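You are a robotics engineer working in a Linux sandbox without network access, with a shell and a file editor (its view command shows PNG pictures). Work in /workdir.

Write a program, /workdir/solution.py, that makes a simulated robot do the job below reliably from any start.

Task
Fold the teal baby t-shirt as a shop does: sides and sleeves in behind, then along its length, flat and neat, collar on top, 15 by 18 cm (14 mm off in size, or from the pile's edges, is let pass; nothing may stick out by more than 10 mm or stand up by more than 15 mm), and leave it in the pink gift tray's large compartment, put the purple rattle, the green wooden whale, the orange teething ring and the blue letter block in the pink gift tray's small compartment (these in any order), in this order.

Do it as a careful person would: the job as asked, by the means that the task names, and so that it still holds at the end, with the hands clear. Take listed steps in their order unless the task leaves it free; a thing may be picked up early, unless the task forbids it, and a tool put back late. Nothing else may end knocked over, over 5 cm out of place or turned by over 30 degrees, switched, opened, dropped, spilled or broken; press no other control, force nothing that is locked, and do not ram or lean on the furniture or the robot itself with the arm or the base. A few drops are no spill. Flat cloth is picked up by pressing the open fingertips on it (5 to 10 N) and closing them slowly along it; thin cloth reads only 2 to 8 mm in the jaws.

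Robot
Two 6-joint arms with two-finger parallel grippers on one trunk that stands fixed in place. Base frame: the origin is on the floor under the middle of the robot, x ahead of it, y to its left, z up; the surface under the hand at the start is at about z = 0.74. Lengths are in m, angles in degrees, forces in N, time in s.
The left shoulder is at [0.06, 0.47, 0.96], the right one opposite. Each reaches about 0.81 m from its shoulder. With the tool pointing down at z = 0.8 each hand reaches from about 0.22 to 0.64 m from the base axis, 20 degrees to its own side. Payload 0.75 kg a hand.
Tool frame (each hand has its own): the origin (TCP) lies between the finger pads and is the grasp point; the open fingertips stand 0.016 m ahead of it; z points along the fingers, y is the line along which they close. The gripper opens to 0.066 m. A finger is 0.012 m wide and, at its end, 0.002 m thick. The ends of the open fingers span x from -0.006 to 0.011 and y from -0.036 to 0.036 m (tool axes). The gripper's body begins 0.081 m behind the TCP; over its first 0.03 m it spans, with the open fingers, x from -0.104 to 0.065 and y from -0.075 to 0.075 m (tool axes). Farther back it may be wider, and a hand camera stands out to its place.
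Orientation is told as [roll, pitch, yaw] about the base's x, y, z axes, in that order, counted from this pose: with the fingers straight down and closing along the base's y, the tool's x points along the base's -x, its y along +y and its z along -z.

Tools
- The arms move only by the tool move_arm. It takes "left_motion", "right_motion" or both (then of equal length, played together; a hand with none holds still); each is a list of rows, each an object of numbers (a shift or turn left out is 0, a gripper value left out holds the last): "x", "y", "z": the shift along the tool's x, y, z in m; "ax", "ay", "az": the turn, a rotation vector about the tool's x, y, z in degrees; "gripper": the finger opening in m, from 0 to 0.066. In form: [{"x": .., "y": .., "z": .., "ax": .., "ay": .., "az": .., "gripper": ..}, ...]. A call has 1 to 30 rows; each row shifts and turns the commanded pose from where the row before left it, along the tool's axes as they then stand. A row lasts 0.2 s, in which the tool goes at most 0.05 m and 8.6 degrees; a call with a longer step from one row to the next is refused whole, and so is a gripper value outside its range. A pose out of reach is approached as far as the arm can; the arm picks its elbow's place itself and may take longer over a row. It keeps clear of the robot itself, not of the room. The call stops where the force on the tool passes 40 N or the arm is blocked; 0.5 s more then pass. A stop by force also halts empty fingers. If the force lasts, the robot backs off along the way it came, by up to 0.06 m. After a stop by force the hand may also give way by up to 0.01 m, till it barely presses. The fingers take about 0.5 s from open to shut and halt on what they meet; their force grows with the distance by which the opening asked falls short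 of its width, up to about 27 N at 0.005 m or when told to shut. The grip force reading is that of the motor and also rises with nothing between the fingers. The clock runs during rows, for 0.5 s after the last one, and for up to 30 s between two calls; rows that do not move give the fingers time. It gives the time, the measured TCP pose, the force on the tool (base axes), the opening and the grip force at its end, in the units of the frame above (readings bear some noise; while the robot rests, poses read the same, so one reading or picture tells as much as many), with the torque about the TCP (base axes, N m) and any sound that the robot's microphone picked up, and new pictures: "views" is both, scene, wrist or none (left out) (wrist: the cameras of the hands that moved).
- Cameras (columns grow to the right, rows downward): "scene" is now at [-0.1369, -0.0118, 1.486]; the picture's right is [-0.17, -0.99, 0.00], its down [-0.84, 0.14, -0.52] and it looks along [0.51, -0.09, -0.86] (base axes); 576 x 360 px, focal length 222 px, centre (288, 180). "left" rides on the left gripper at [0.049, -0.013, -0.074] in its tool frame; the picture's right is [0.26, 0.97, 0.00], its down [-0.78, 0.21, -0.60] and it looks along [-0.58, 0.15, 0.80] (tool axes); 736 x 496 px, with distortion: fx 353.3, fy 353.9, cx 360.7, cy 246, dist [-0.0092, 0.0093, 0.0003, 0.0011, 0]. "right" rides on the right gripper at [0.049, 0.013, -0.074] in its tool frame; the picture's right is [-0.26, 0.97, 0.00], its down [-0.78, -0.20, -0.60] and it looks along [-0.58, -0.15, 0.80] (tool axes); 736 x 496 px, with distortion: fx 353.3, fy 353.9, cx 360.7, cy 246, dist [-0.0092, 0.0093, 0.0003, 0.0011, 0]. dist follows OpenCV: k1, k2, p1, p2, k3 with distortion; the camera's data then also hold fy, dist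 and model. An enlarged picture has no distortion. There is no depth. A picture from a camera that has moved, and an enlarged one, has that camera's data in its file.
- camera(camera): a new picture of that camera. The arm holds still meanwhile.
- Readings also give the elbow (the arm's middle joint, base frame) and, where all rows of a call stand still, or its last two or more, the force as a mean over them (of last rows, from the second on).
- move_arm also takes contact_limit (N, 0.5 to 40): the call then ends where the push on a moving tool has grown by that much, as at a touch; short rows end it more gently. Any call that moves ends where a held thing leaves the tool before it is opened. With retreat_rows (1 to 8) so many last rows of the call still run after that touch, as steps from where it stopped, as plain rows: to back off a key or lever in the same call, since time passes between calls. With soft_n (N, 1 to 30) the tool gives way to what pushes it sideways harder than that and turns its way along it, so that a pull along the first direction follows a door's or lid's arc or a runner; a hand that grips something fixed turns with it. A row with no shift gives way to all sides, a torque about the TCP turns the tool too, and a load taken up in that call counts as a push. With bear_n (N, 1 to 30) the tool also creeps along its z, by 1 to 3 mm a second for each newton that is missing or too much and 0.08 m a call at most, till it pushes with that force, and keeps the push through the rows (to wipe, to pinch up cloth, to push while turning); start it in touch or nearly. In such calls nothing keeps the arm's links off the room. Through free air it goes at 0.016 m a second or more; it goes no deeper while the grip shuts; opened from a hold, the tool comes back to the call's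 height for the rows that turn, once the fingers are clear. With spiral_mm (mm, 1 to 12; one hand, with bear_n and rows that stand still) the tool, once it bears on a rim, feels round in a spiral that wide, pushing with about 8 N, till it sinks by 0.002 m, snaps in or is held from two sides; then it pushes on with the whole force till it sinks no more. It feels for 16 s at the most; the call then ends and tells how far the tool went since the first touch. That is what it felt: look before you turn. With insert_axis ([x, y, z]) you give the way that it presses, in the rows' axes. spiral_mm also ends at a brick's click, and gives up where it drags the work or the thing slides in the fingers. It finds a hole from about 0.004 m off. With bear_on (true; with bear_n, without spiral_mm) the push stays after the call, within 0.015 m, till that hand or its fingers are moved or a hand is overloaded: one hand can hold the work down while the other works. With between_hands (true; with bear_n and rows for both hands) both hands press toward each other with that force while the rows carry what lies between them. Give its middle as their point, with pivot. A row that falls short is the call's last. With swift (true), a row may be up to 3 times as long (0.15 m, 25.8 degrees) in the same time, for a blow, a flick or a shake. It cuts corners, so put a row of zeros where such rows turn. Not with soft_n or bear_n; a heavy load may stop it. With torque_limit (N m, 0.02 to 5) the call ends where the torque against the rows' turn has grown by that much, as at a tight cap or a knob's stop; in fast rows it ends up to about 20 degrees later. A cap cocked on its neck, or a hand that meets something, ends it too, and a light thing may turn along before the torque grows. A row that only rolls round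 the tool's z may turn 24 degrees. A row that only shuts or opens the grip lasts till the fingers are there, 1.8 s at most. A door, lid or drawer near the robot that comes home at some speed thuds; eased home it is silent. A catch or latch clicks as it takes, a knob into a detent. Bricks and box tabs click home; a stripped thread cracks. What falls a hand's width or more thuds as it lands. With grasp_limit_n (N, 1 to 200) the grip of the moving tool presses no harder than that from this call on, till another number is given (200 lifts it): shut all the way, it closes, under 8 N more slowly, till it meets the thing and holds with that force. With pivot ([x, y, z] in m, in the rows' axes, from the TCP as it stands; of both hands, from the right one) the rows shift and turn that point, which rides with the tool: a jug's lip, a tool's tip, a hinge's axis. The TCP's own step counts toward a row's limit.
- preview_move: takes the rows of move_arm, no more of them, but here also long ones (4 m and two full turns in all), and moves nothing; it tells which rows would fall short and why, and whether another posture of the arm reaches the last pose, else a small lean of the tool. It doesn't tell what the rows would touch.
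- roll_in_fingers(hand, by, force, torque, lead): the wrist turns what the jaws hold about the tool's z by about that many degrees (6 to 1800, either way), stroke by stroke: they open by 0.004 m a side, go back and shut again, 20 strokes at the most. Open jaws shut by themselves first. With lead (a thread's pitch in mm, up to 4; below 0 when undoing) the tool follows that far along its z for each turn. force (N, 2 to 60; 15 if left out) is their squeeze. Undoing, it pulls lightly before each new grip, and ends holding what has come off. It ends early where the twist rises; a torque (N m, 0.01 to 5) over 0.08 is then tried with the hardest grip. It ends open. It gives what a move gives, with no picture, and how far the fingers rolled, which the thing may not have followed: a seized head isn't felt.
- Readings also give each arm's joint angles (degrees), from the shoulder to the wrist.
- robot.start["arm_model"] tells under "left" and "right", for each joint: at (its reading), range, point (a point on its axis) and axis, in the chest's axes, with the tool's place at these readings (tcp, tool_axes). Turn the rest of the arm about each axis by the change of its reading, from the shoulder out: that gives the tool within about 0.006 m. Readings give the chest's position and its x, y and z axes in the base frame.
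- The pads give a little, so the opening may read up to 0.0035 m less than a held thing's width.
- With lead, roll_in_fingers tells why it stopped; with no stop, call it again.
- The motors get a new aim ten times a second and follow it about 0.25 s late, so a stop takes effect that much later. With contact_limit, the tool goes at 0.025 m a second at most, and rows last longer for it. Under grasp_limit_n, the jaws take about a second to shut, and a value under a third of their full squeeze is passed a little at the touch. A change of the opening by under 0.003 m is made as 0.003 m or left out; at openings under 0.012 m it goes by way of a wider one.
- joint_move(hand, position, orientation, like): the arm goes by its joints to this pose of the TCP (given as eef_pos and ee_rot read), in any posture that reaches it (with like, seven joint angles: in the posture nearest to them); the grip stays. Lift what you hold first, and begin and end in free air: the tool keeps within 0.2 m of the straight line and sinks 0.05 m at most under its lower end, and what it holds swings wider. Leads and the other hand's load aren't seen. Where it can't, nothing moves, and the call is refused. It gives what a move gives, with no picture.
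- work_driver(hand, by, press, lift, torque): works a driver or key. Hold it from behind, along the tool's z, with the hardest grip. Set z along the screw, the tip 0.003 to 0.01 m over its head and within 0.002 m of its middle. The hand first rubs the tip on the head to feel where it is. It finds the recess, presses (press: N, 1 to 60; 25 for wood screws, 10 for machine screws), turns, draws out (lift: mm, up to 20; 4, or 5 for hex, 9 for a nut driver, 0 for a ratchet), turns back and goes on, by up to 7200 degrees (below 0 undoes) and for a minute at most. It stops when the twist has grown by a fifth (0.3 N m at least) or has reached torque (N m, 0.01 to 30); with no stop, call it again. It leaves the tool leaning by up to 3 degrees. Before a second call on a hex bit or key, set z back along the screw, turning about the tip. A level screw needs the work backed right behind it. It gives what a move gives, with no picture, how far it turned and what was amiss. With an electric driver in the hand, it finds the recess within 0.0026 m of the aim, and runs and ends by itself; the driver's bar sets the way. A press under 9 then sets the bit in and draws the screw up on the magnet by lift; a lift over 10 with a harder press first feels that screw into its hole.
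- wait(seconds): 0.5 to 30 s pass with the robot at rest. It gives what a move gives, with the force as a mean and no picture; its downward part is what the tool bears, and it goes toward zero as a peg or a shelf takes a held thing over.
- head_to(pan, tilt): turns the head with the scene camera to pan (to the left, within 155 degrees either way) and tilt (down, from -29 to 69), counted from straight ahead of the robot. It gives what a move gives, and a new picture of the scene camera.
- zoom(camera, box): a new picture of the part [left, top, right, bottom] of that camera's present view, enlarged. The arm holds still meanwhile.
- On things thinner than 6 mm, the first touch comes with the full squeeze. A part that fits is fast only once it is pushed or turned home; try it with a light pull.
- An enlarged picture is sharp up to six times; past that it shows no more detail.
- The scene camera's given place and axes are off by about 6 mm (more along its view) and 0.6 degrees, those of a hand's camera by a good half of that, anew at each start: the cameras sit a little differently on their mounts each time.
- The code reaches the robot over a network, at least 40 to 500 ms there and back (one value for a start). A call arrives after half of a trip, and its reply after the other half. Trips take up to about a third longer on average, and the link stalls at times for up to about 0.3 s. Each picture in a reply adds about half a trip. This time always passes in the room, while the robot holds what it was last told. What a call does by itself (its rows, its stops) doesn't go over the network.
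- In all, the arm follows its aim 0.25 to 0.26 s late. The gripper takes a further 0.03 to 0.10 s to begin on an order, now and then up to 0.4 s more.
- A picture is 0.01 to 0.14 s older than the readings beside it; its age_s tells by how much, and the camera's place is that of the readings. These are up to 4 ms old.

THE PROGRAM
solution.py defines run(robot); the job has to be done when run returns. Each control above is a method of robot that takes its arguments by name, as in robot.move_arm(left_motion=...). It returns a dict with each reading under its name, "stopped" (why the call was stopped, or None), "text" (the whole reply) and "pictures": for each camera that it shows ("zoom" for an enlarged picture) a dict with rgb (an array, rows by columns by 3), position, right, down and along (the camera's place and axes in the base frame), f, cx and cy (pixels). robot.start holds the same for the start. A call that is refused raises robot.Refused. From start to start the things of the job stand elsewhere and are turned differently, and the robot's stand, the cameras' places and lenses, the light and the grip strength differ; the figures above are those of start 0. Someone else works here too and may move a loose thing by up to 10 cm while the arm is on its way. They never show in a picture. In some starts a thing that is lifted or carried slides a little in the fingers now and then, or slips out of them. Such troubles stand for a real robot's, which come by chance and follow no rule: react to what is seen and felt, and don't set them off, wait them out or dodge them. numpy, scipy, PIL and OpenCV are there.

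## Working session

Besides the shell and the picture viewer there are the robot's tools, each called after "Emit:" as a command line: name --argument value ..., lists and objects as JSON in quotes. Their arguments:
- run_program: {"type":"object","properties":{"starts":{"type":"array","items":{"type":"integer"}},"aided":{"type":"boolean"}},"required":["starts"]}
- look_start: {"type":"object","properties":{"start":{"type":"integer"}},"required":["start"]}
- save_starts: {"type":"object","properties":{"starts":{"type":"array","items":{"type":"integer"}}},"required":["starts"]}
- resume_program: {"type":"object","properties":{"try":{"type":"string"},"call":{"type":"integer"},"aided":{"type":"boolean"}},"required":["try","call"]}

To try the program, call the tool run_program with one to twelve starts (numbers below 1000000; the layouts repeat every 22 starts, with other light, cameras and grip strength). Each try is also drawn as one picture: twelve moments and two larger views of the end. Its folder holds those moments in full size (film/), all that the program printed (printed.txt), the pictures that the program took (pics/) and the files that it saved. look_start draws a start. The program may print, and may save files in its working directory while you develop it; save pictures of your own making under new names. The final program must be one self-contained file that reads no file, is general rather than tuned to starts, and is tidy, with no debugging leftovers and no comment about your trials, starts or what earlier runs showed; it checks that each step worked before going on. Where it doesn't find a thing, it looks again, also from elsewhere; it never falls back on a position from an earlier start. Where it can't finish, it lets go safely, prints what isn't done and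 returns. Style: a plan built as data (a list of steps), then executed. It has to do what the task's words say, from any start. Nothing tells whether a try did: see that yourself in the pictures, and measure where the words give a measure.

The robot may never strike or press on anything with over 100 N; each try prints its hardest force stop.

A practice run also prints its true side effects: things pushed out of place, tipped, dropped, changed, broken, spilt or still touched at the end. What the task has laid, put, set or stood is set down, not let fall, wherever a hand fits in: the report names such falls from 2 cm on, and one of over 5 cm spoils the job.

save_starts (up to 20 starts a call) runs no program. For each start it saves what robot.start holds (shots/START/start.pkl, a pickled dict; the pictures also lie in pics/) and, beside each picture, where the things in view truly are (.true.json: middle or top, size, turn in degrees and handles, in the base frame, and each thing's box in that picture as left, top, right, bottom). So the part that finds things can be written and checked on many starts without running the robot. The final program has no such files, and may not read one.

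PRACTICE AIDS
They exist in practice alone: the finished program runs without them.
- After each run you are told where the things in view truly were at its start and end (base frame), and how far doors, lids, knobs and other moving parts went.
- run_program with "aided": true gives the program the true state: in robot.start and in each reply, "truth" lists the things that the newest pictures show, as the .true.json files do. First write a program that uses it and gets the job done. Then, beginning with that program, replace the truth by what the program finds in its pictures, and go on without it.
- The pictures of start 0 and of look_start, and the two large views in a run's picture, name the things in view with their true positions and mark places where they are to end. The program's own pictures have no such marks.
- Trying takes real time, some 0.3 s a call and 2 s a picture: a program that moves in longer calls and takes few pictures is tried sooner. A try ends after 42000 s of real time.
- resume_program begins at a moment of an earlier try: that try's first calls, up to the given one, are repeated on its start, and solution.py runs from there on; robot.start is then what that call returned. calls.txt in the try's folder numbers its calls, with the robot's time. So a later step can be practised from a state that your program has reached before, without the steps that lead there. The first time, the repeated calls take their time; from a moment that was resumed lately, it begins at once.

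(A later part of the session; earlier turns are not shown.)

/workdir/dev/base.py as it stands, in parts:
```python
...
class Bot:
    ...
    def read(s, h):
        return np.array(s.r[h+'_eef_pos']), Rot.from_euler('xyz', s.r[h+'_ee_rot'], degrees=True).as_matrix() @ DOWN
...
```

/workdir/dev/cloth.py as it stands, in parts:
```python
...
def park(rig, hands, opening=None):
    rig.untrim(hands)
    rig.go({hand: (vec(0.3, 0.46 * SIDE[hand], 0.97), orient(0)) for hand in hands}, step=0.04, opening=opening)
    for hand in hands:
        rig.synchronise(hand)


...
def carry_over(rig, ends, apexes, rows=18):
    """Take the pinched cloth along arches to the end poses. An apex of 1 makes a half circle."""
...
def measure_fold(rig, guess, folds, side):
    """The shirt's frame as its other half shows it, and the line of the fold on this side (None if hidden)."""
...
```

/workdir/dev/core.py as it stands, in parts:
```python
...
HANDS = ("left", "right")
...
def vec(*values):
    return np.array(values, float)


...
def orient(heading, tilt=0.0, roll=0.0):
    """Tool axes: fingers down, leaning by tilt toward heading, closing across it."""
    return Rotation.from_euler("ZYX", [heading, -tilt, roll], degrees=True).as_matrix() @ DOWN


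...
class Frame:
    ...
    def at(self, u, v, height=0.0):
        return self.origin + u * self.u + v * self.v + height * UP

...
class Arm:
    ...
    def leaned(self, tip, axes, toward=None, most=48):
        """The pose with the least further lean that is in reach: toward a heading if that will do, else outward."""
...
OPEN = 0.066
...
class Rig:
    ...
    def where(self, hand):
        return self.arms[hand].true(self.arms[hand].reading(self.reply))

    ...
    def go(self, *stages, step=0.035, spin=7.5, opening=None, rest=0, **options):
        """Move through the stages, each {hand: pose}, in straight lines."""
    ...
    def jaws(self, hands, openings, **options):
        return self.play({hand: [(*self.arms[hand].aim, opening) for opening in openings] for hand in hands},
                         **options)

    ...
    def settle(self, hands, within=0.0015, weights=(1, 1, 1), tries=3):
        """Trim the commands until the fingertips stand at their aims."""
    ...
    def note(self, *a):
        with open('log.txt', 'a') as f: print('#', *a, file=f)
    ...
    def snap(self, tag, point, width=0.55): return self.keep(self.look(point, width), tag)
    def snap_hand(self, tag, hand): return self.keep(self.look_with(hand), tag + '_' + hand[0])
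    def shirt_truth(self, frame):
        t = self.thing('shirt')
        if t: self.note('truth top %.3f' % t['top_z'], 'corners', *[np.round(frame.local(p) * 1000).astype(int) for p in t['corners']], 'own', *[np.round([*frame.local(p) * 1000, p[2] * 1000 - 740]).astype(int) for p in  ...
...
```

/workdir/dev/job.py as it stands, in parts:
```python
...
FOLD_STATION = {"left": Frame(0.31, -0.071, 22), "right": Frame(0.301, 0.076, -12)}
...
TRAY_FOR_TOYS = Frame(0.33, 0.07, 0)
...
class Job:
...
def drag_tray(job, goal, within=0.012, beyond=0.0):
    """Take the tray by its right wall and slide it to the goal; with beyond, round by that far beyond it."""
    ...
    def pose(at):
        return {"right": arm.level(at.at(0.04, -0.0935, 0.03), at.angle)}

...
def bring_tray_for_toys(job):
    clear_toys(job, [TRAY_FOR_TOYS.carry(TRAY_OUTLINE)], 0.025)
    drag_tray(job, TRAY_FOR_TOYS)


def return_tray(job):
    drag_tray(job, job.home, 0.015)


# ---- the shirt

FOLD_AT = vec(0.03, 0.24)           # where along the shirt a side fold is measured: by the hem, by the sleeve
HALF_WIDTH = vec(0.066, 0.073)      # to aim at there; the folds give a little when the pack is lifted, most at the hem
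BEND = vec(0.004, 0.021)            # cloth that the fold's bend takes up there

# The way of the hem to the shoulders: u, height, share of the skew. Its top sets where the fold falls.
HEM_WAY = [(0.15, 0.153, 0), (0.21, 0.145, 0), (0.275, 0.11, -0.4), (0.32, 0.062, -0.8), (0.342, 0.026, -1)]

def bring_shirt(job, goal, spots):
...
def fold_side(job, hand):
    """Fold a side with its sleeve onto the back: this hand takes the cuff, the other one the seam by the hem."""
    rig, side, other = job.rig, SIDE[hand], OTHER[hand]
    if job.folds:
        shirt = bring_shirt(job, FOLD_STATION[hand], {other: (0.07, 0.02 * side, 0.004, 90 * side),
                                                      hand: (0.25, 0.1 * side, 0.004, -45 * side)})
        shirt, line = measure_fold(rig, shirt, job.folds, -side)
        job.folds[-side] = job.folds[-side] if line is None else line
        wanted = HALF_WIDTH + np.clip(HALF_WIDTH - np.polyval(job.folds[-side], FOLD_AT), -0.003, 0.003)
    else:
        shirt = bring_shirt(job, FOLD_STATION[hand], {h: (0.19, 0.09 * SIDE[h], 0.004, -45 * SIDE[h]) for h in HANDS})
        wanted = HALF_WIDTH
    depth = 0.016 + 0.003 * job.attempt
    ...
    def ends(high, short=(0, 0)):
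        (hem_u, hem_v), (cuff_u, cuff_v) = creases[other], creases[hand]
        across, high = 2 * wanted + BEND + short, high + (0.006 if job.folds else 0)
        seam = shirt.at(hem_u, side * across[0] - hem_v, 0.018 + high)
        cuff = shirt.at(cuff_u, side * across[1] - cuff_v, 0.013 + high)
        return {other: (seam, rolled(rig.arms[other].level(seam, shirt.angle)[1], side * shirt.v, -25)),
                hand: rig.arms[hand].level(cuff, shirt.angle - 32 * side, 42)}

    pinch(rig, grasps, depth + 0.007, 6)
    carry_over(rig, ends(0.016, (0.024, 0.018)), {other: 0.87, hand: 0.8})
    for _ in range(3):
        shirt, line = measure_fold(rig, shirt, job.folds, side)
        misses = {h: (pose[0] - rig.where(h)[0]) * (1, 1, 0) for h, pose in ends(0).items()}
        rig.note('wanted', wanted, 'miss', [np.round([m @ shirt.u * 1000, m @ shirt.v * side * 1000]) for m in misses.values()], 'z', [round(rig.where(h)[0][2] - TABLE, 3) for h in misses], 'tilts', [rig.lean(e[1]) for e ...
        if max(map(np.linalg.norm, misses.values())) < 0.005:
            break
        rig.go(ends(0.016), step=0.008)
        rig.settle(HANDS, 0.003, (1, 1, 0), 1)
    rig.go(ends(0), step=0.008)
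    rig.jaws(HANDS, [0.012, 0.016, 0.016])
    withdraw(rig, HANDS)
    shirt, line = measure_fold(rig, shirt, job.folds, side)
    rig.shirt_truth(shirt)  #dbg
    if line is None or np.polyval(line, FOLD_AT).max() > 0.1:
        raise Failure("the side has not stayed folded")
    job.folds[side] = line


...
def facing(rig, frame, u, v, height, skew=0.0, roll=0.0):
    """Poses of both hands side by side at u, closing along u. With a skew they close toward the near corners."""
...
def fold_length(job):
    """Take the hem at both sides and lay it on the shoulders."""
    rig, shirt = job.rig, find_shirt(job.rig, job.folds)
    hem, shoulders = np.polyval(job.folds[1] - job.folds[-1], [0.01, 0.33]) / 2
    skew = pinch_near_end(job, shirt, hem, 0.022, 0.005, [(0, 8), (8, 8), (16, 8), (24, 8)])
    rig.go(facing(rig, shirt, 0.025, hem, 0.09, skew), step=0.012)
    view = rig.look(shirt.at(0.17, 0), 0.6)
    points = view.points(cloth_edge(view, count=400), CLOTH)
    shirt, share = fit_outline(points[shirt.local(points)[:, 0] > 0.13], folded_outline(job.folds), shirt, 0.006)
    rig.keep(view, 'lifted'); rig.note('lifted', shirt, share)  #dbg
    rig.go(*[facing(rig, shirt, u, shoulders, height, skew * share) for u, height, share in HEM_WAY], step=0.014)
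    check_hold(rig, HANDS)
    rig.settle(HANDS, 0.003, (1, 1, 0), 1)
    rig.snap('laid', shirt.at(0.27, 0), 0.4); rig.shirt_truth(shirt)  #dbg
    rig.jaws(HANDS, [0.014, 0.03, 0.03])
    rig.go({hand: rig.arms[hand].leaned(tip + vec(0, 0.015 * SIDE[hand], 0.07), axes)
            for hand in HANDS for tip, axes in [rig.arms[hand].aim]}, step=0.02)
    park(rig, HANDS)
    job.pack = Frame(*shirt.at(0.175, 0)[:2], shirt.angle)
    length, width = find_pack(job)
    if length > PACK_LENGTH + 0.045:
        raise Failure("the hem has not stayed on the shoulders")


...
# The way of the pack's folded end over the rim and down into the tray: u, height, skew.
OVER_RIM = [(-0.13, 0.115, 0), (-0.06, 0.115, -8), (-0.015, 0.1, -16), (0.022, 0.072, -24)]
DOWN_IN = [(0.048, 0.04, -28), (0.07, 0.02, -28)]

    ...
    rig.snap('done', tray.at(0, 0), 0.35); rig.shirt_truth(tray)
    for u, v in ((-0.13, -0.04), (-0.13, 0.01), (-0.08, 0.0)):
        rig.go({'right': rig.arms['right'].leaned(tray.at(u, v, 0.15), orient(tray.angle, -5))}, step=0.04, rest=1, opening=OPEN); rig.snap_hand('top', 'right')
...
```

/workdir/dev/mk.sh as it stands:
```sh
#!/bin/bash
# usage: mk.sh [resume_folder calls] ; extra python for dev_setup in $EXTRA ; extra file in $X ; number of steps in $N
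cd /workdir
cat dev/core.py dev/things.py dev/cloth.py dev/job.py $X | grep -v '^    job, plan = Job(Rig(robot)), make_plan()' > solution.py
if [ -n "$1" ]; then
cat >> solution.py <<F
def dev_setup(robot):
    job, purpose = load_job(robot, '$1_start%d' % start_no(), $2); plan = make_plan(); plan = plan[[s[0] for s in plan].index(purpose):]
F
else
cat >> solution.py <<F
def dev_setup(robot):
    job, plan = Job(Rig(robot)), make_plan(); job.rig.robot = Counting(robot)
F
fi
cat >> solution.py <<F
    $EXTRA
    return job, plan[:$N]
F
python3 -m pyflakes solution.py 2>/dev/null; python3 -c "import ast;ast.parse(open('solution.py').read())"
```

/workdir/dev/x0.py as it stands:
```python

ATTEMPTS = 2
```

View /workdir/tmp/a.png

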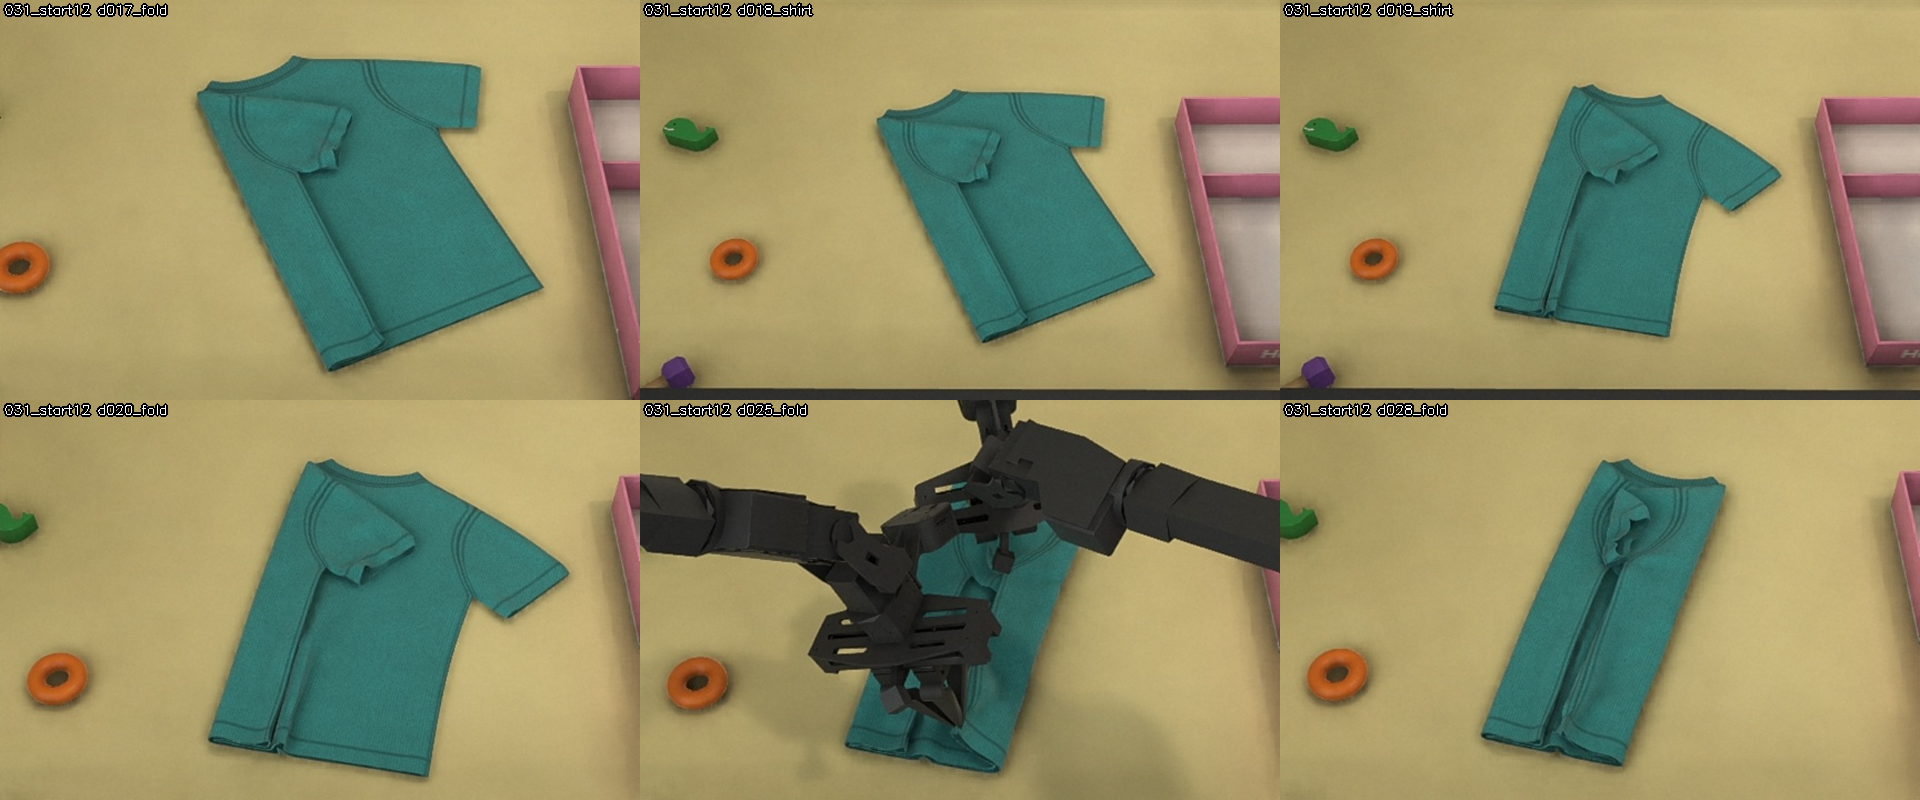

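View /workdir/tmp/b.png

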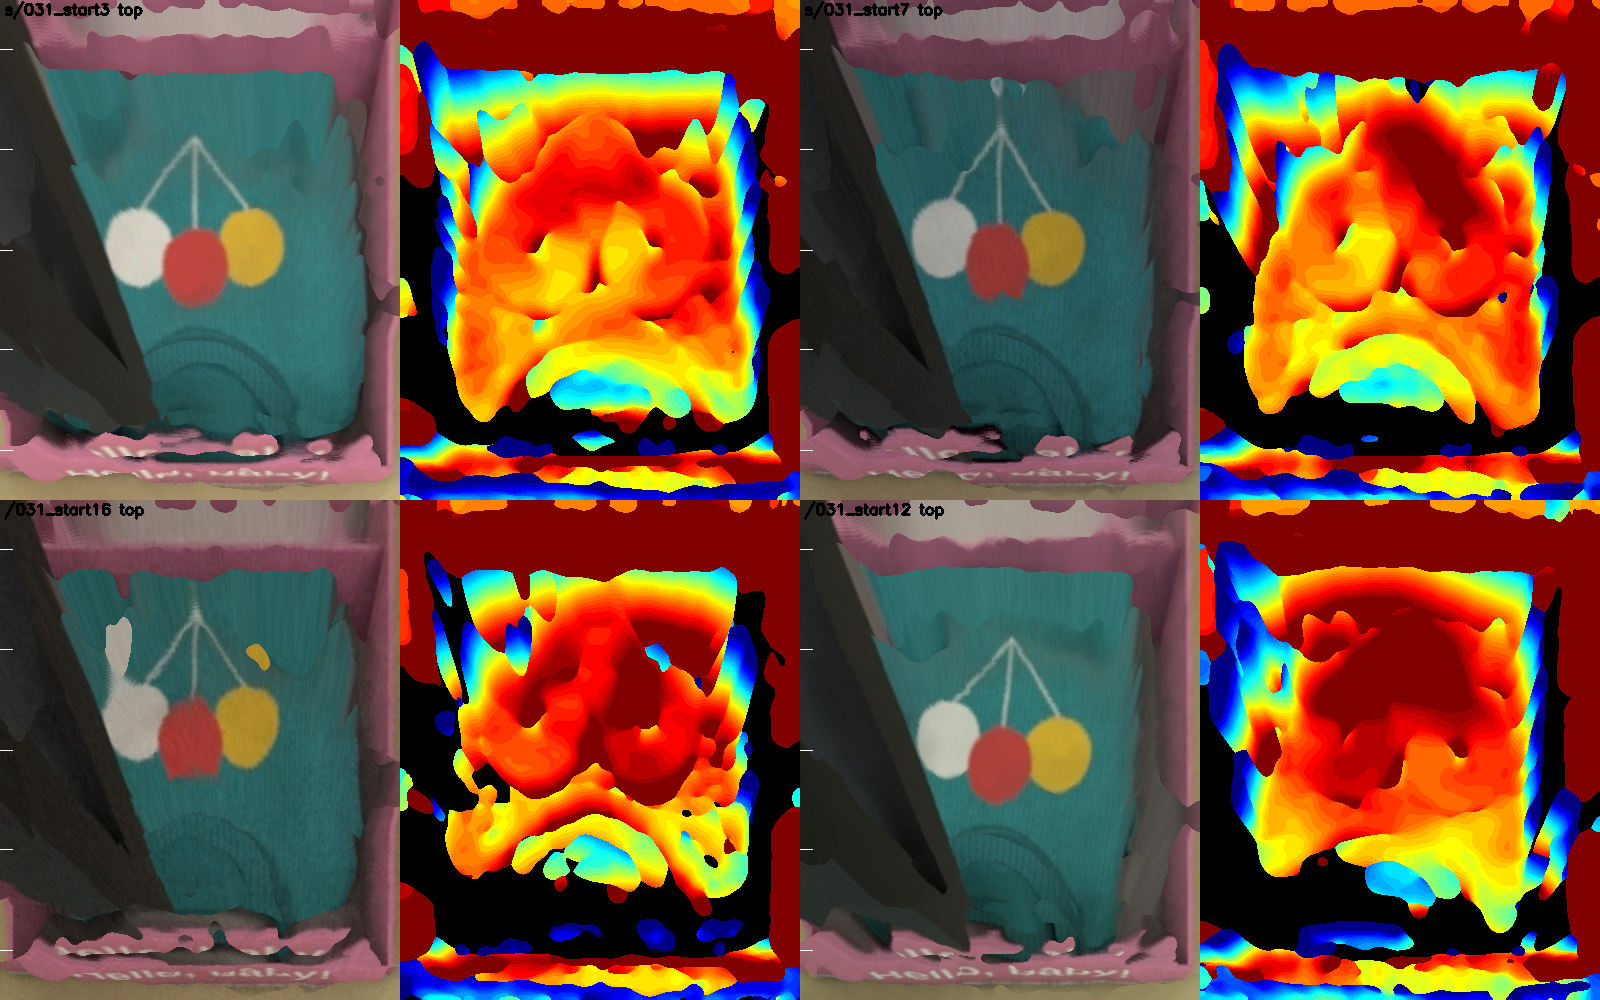

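```bash
cd /workdir && cp dev/job.py dev/job_031.py && python3 - <<'E'
s=open('dev/job.py').read()
s=s.replace('''        shirt = bring_shirt(job, FOLD_STATION[hand], {other: (0.07, 0.02 * side, 0.004, 90 * side),''','''        beside_flap = 2 * np.polyval(job.folds[-side], 0.07) - 0.139
        shirt = bring_shirt(job, FOLD_STATION[hand], {other: (0.07, -side * beside_flap, 0.004, 90 * side),''')
s=s.replace("BEND = vec(0.004, 0.021) ","BEND = vec(0.014, 0.021) ")
a=s.index("    carry_over(rig, ends(0.016"); b=s.index("    rig.jaws(HANDS, [0.012, 0.016, 0.016])")
s=s[:a]+'''    carry_over(rig, ends(0.016, (0.012, 0.018)), {other: 0.93, hand: 0.83 if job.folds else 0.78})
    shirt, line = measure_fold(rig, shirt, job.folds, side)
    rig.note('wanted', wanted, 'miss', [np.round([m @ shirt.u * 1000, m @ shirt.v * side * 1000]) for m in [pose[0] - rig.where(h)[0] for h, pose in ends(0).items()]])  #dbg
    rig.go(ends(0.016), step=0.008)
    rig.settle(HANDS, 0.003, (1, 1, 0), 1)
    rig.go(ends(0), step=0.008)
'''+s[b:]
s=s.replace("HEM_WAY = [(0.15, 0.153, 0), (0.21, 0.145, 0), (0.275, 0.11, -0.4), (0.32, 0.062, -0.8), (0.342, 0.026, -1)]",
"HEM_WAY = [(0.15, 0.163, 0), (0.21, 0.157, 0), (0.275, 0.12, -0.4), (0.322, 0.067, -0.8), (0.344, 0.026, -1)]")
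s=s.replace("rig.go(*[facing(rig, shirt, u, shoulders, height","rig.go(*[facing(rig, shirt, u, shoulders - 0.003, height")
s=s.replace("OVER_RIM = [(-0.13, 0.115, 0), (-0.06, 0.115, -8), (-0.015, 0.1, -16), (0.022, 0.072, -24)]","OVER_RIM = [(-0.13, 0.115, 0), (-0.06, 0.115, -4), (-0.015, 0.1, -8), (0.022, 0.074, -12)]")
s=s.replace("DOWN_IN = [(0.048, 0.04, -28), (0.07, 0.02, -28)]","DOWN_IN = [(0.048, 0.048, -15), (0.066, 0.031, -15)]")
a=s.index("    for u, v in ((-0.13, -0.04)"); b=s.index("#dbg}",a)
s=s[:a]+s[b:]
s=s.replace('''    drag_tray(job, TRAY_FOR_TOYS)
''','''    drag_tray(job, TRAY_FOR_TOYS)
#dbg{
    rig, tray = job.rig, job.tray
    for u, v in ((0.02, 0.0), (-0.005, 0.015), (-0.03, -0.01)):
        rig.go({'left': rig.arms['left'].leaned(tray.at(u, v, 0.2), orient(tray.angle, -20))}, step=0.04, rest=1, opening=OPEN); rig.snap_hand('top', 'left')
    rig.snap('side', tray.at(0, 0), 0.35); rig.shirt_truth(tray)
    park(rig, ['left'])
    with open('frames.pkl', 'ab') as f: pickle.dump(('top', *tray.origin[:2], tray.angle), f)
#dbg}
''')
open('dev/job.py','w').write(s)
E
X=dev/x0.py N=99 EXTRA='pass' dev/mk.sh
```

```text
(no output)
```

Emit:
run_program --starts '[12,1,9,20]' --aided true

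```text
start 12: the program ran to its end; ended at 482 s after 259 calls; force stops 0; side effects: none; picture: runs/032_start12/film.png
truly, at the start (base frame, m): pink gift tray's large compartment top [0.311, -0.317, 0.744], turned -88.0 degrees; teal baby t-shirt middle [0.383, 0.025, 0.742], its own corners (two of the hem, then the upper outer ends) [[0.19, -0.095, 0.742], [0.212, 0.173, 0.744], [0.487, 0.226, 0.743], [0.453, -0.191, 0.743]], the middle of its top edge [0.543, 0.012, 0.742], 100% lying open; purple rattle middle [0.208, 0.323, 0.756], turned 126.0 degrees; pink gift tray's small compartment top [0.477, -0.312, 0.744], turned -88.0 degrees; green wooden whale middle [0.553, 0.354, 0.75], turned 71.0 degrees; orange teething ring middle [0.371, 0.267, 0.748], turned 24.0 degrees; blue letter block middle [0.387, 0.432, 0.758], turned -52.0 degrees; pink gift tray middle [0.369, -0.315, 0.765], turned -88.0 degrees; green puzzle box middle [0.34, -0.755, 0.758], turned -93.0 degrees; orange jacks box middle [0.44, -0.765, 0.755], turned -83.0 degrees; blue marble box middle [0.24, -0.755, 0.758], turned -85.0 degrees
truly, at the end (base frame, m): pink gift tray's large compartment top [0.332, 0.074, 0.744], turned -93.0 degrees; teal baby t-shirt middle [0.341, 0.071, 0.756], its own corners (two of the hem, then the upper outer ends) [[0.279, 0.039, 0.753], [0.259, 0.105, 0.75], [0.317, 0.032, 0.757], [0.315, 0.121, 0.753]], the middle of its top edge [0.248, 0.09, 0.747], 28% lying open; purple rattle middle [0.204, 0.323, 0.756], turned 139.0 degrees; pink gift tray's small compartment top [0.499, 0.065, 0.744], turned -93.0 degrees; green wooden whale middle [0.553, 0.354, 0.75], turned 71.0 degrees; orange teething ring middle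 [0.371, 0.267, 0.748], turned 24.0 degrees; blue letter block middle [0.387, 0.432, 0.758], turned -52.0 degrees; green puzzle box middle [0.34, -0.755, 0.758], turned -93.0 degrees; blue marble box middle [0.24, -0.755, 0.758], turned -85.0 degrees; orange jacks box middle [0.44, -0.765, 0.755], turned -83.0 degrees
Trying to put the purple rattle in the small compartment: stopped in row 1 (left hand): the held thing left the tool
Trying to put the purple rattle in the small compartment: stopped in row 9 (left hand): the arm was blocked (arm near the robot's body)
Not done: put the purple rattle in the small compartment; put the green wooden whale in the small compartment; put the orange teething ring in the small compartment; put the blue letter block in the small compartment; put the tray back

start 1: the program ran to its end; ended at 500 s after 327 calls; force stops 0; side effects: none; picture: runs/032_start1/film.png
truly, at the start (base frame, m): pink gift tray's large compartment top [0.423, -0.335, 0.744], turned -97.0 degrees; teal baby t-shirt middle [0.382, 0.014, 0.742], its own corners (two of the hem, then the upper outer ends) [[0.208, -0.132, 0.742], [0.192, 0.137, 0.745], [0.456, 0.228, 0.743], [0.482, -0.189, 0.743]], the middle of its top edge [0.542, 0.024, 0.742], 100% lying open; purple rattle middle [0.27, 0.326, 0.756], turned -88.0 degrees; pink gift tray's small compartment top [0.588, -0.356, 0.744], turned -97.0 degrees; green wooden whale middle [0.506, 0.343, 0.75], turned 159.0 degrees; orange teething ring middle [0.348, 0.274, 0.748], turned 103.0 degrees; blue letter block middle [0.479, 0.502, 0.758], turned 92.0 degrees
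truly, at the end (base frame, m): pink gift tray's large compartment top [0.421, -0.342, 0.744], turned -97.0 degrees; teal baby t-shirt middle [0.428, -0.353, 0.756], its own corners (two of the hem, then the upper outer ends) [[0.354, -0.373, 0.751], [0.348, -0.31, 0.753], [0.401, -0.402, 0.757], [0.415, -0.294, 0.757]], the middle of its top edge [0.336, -0.334, 0.747], 28% lying open; purple rattle middle [0.58, -0.426, 0.76], turned -10.0 degrees; pink gift tray's small compartment top [0.586, -0.362, 0.744], turned -97.0 degrees; green wooden whale middle [0.586, -0.371, 0.754], turned 175.0 degrees; orange teething ring middle [0.564, -0.292, 0.752], turned 137.0 degrees; blue letter block middle [0.615, -0.301, 0.762], turned 87.0 degrees; pink gift tray middle [0.479, -0.349, 0.765], turned -97.0 degrees; green puzzle box middle [0.34, -0.755, 0.758], turned -93.0 degrees; blue marble box middle [0.24, -0.755, 0.758], turned -85.0 degrees; orange jacks box middle [0.44, -0.765, 0.755], turned -83.0 degrees
Done.

start 9: the program ran to its end; ended at 555 s after 355 calls; force stops 0; side effects: none; picture: runs/032_start9/film.png
truly, at the start (base frame, m): pink gift tray's large compartment top [0.401, -0.326, 0.744], turned -83.0 degrees; teal baby t-shirt middle [0.44, 0.016, 0.742], its own corners (two of the hem, then the upper outer ends) [[0.269, -0.133, 0.742], [0.247, 0.136, 0.744], [0.51, 0.232, 0.743], [0.544, -0.185, 0.743]], the middle of its top edge [0.6, 0.029, 0.742], 100% lying open; purple rattle middle [0.343, 0.42, 0.756], turned -158.0 degrees; pink gift tray's small compartment top [0.566, -0.307, 0.744], turned -83.0 degrees; green wooden whale middle [0.596, 0.315, 0.75], turned 97.0 degrees; orange teething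 ring middle [0.291, 0.305, 0.748], turned 179.0 degrees; blue letter block middle [0.442, 0.527, 0.758], turned 35.0 degrees; pink gift tray middle [0.458, -0.319, 0.765], turned -83.0 degrees
truly, at the end (base frame, m): pink gift tray's large compartment top [0.404, -0.329, 0.744], turned -82.0 degrees; teal baby t-shirt middle [0.416, -0.33, 0.756], its own corners (two of the hem, then the upper outer ends) [[0.336, -0.367, 0.752], [0.33, -0.306, 0.752], [0.402, -0.378, 0.757], [0.391, -0.275, 0.752]], the middle of its top edge [0.327, -0.335, 0.752], 27% lying open; purple rattle middle [0.58, -0.37, 0.76], turned -174.0 degrees; pink gift tray's small compartment top [0.569, -0.307, 0.744], turned -82.0 degrees; green wooden whale middle [0.576, -0.319, 0.754], turned -172.0 degrees; orange teething ring middle [0.537, -0.265, 0.752], turned -144.0 degrees; blue letter block middle [0.592, -0.254, 0.762], turned 7.0 degrees; pink gift tray middle [0.462, -0.321, 0.765], turned -82.0 degrees; blue marble box middle [0.29, -0.755, 0.758], turned -85.0 degrees; green puzzle box middle [0.39, -0.755, 0.758], turned -93.0 degrees; orange jacks box middle [0.49, -0.765, 0.755], turned -83.0 degrees
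Trying to fold the left side and sleeve in: the right hand holds no cloth
Done.

start 20: the program ran to its end; ended at 532 s after 336 calls; force stops 0; side effects: none; picture: runs/032_start20/film.png
truly, at the start (base frame, m): pink gift tray's large compartment top [0.459, -0.365, 0.744], turned -80.0 degrees; teal baby t-shirt middle [0.425, 0.047, 0.742], its own corners (two of the hem, then the upper outer ends) [[0.243, -0.088, 0.742], [0.242, 0.181, 0.745], [0.512, 0.256, 0.743], [0.513, -0.162, 0.743]], the middle of its top edge [0.585, 0.048, 0.742], 100% lying open; purple rattle middle [0.355, 0.336, 0.756], turned -110.0 degrees; pink gift tray's small compartment top [0.623, -0.336, 0.744], turned -80.0 degrees; green wooden whale middle [0.688, 0.338, 0.75], turned -13.0 degrees; orange teething ring middle [0.568, 0.304, 0.748], turned -52.0 degrees; blue letter block middle [0.447, 0.427, 0.758], turned -73.0 degrees; pink gift tray middle [0.516, -0.355, 0.765], turned -80.0 degrees
truly, at the end (base frame, m): pink gift tray's large compartment top [0.462, -0.371, 0.744], turned -79.0 degrees; teal baby t-shirt middle [0.481, -0.366, 0.756], its own corners (two of the hem, then the upper outer ends) [[0.416, -0.423, 0.753], [0.389, -0.357, 0.752], [0.464, -0.417, 0.76], [0.46, -0.315, 0.753]], the middle of its top edge [0.39, -0.367, 0.755], 27% lying open; purple rattle middle [0.637, -0.399, 0.76], turned 11.0 degrees; pink gift tray's small compartment top [0.626, -0.339, 0.744], turned -79.0 degrees; green wooden whale middle [0.607, -0.357, 0.754], turned 22.0 degrees; orange teething ring middle [0.585, -0.294, 0.752], turned -24.0 degrees; blue letter block middle [0.641, -0.281, 0.762], turned -78.0 degrees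; pink gift tray middle [0.519, -0.359, 0.765], turned -79.0 degrees; blue marble box middle [0.34, -0.755, 0.758], turned -85.0 degrees; green puzzle box middle [0.44, -0.755, 0.758], turned -93.0 degrees
Done.
```

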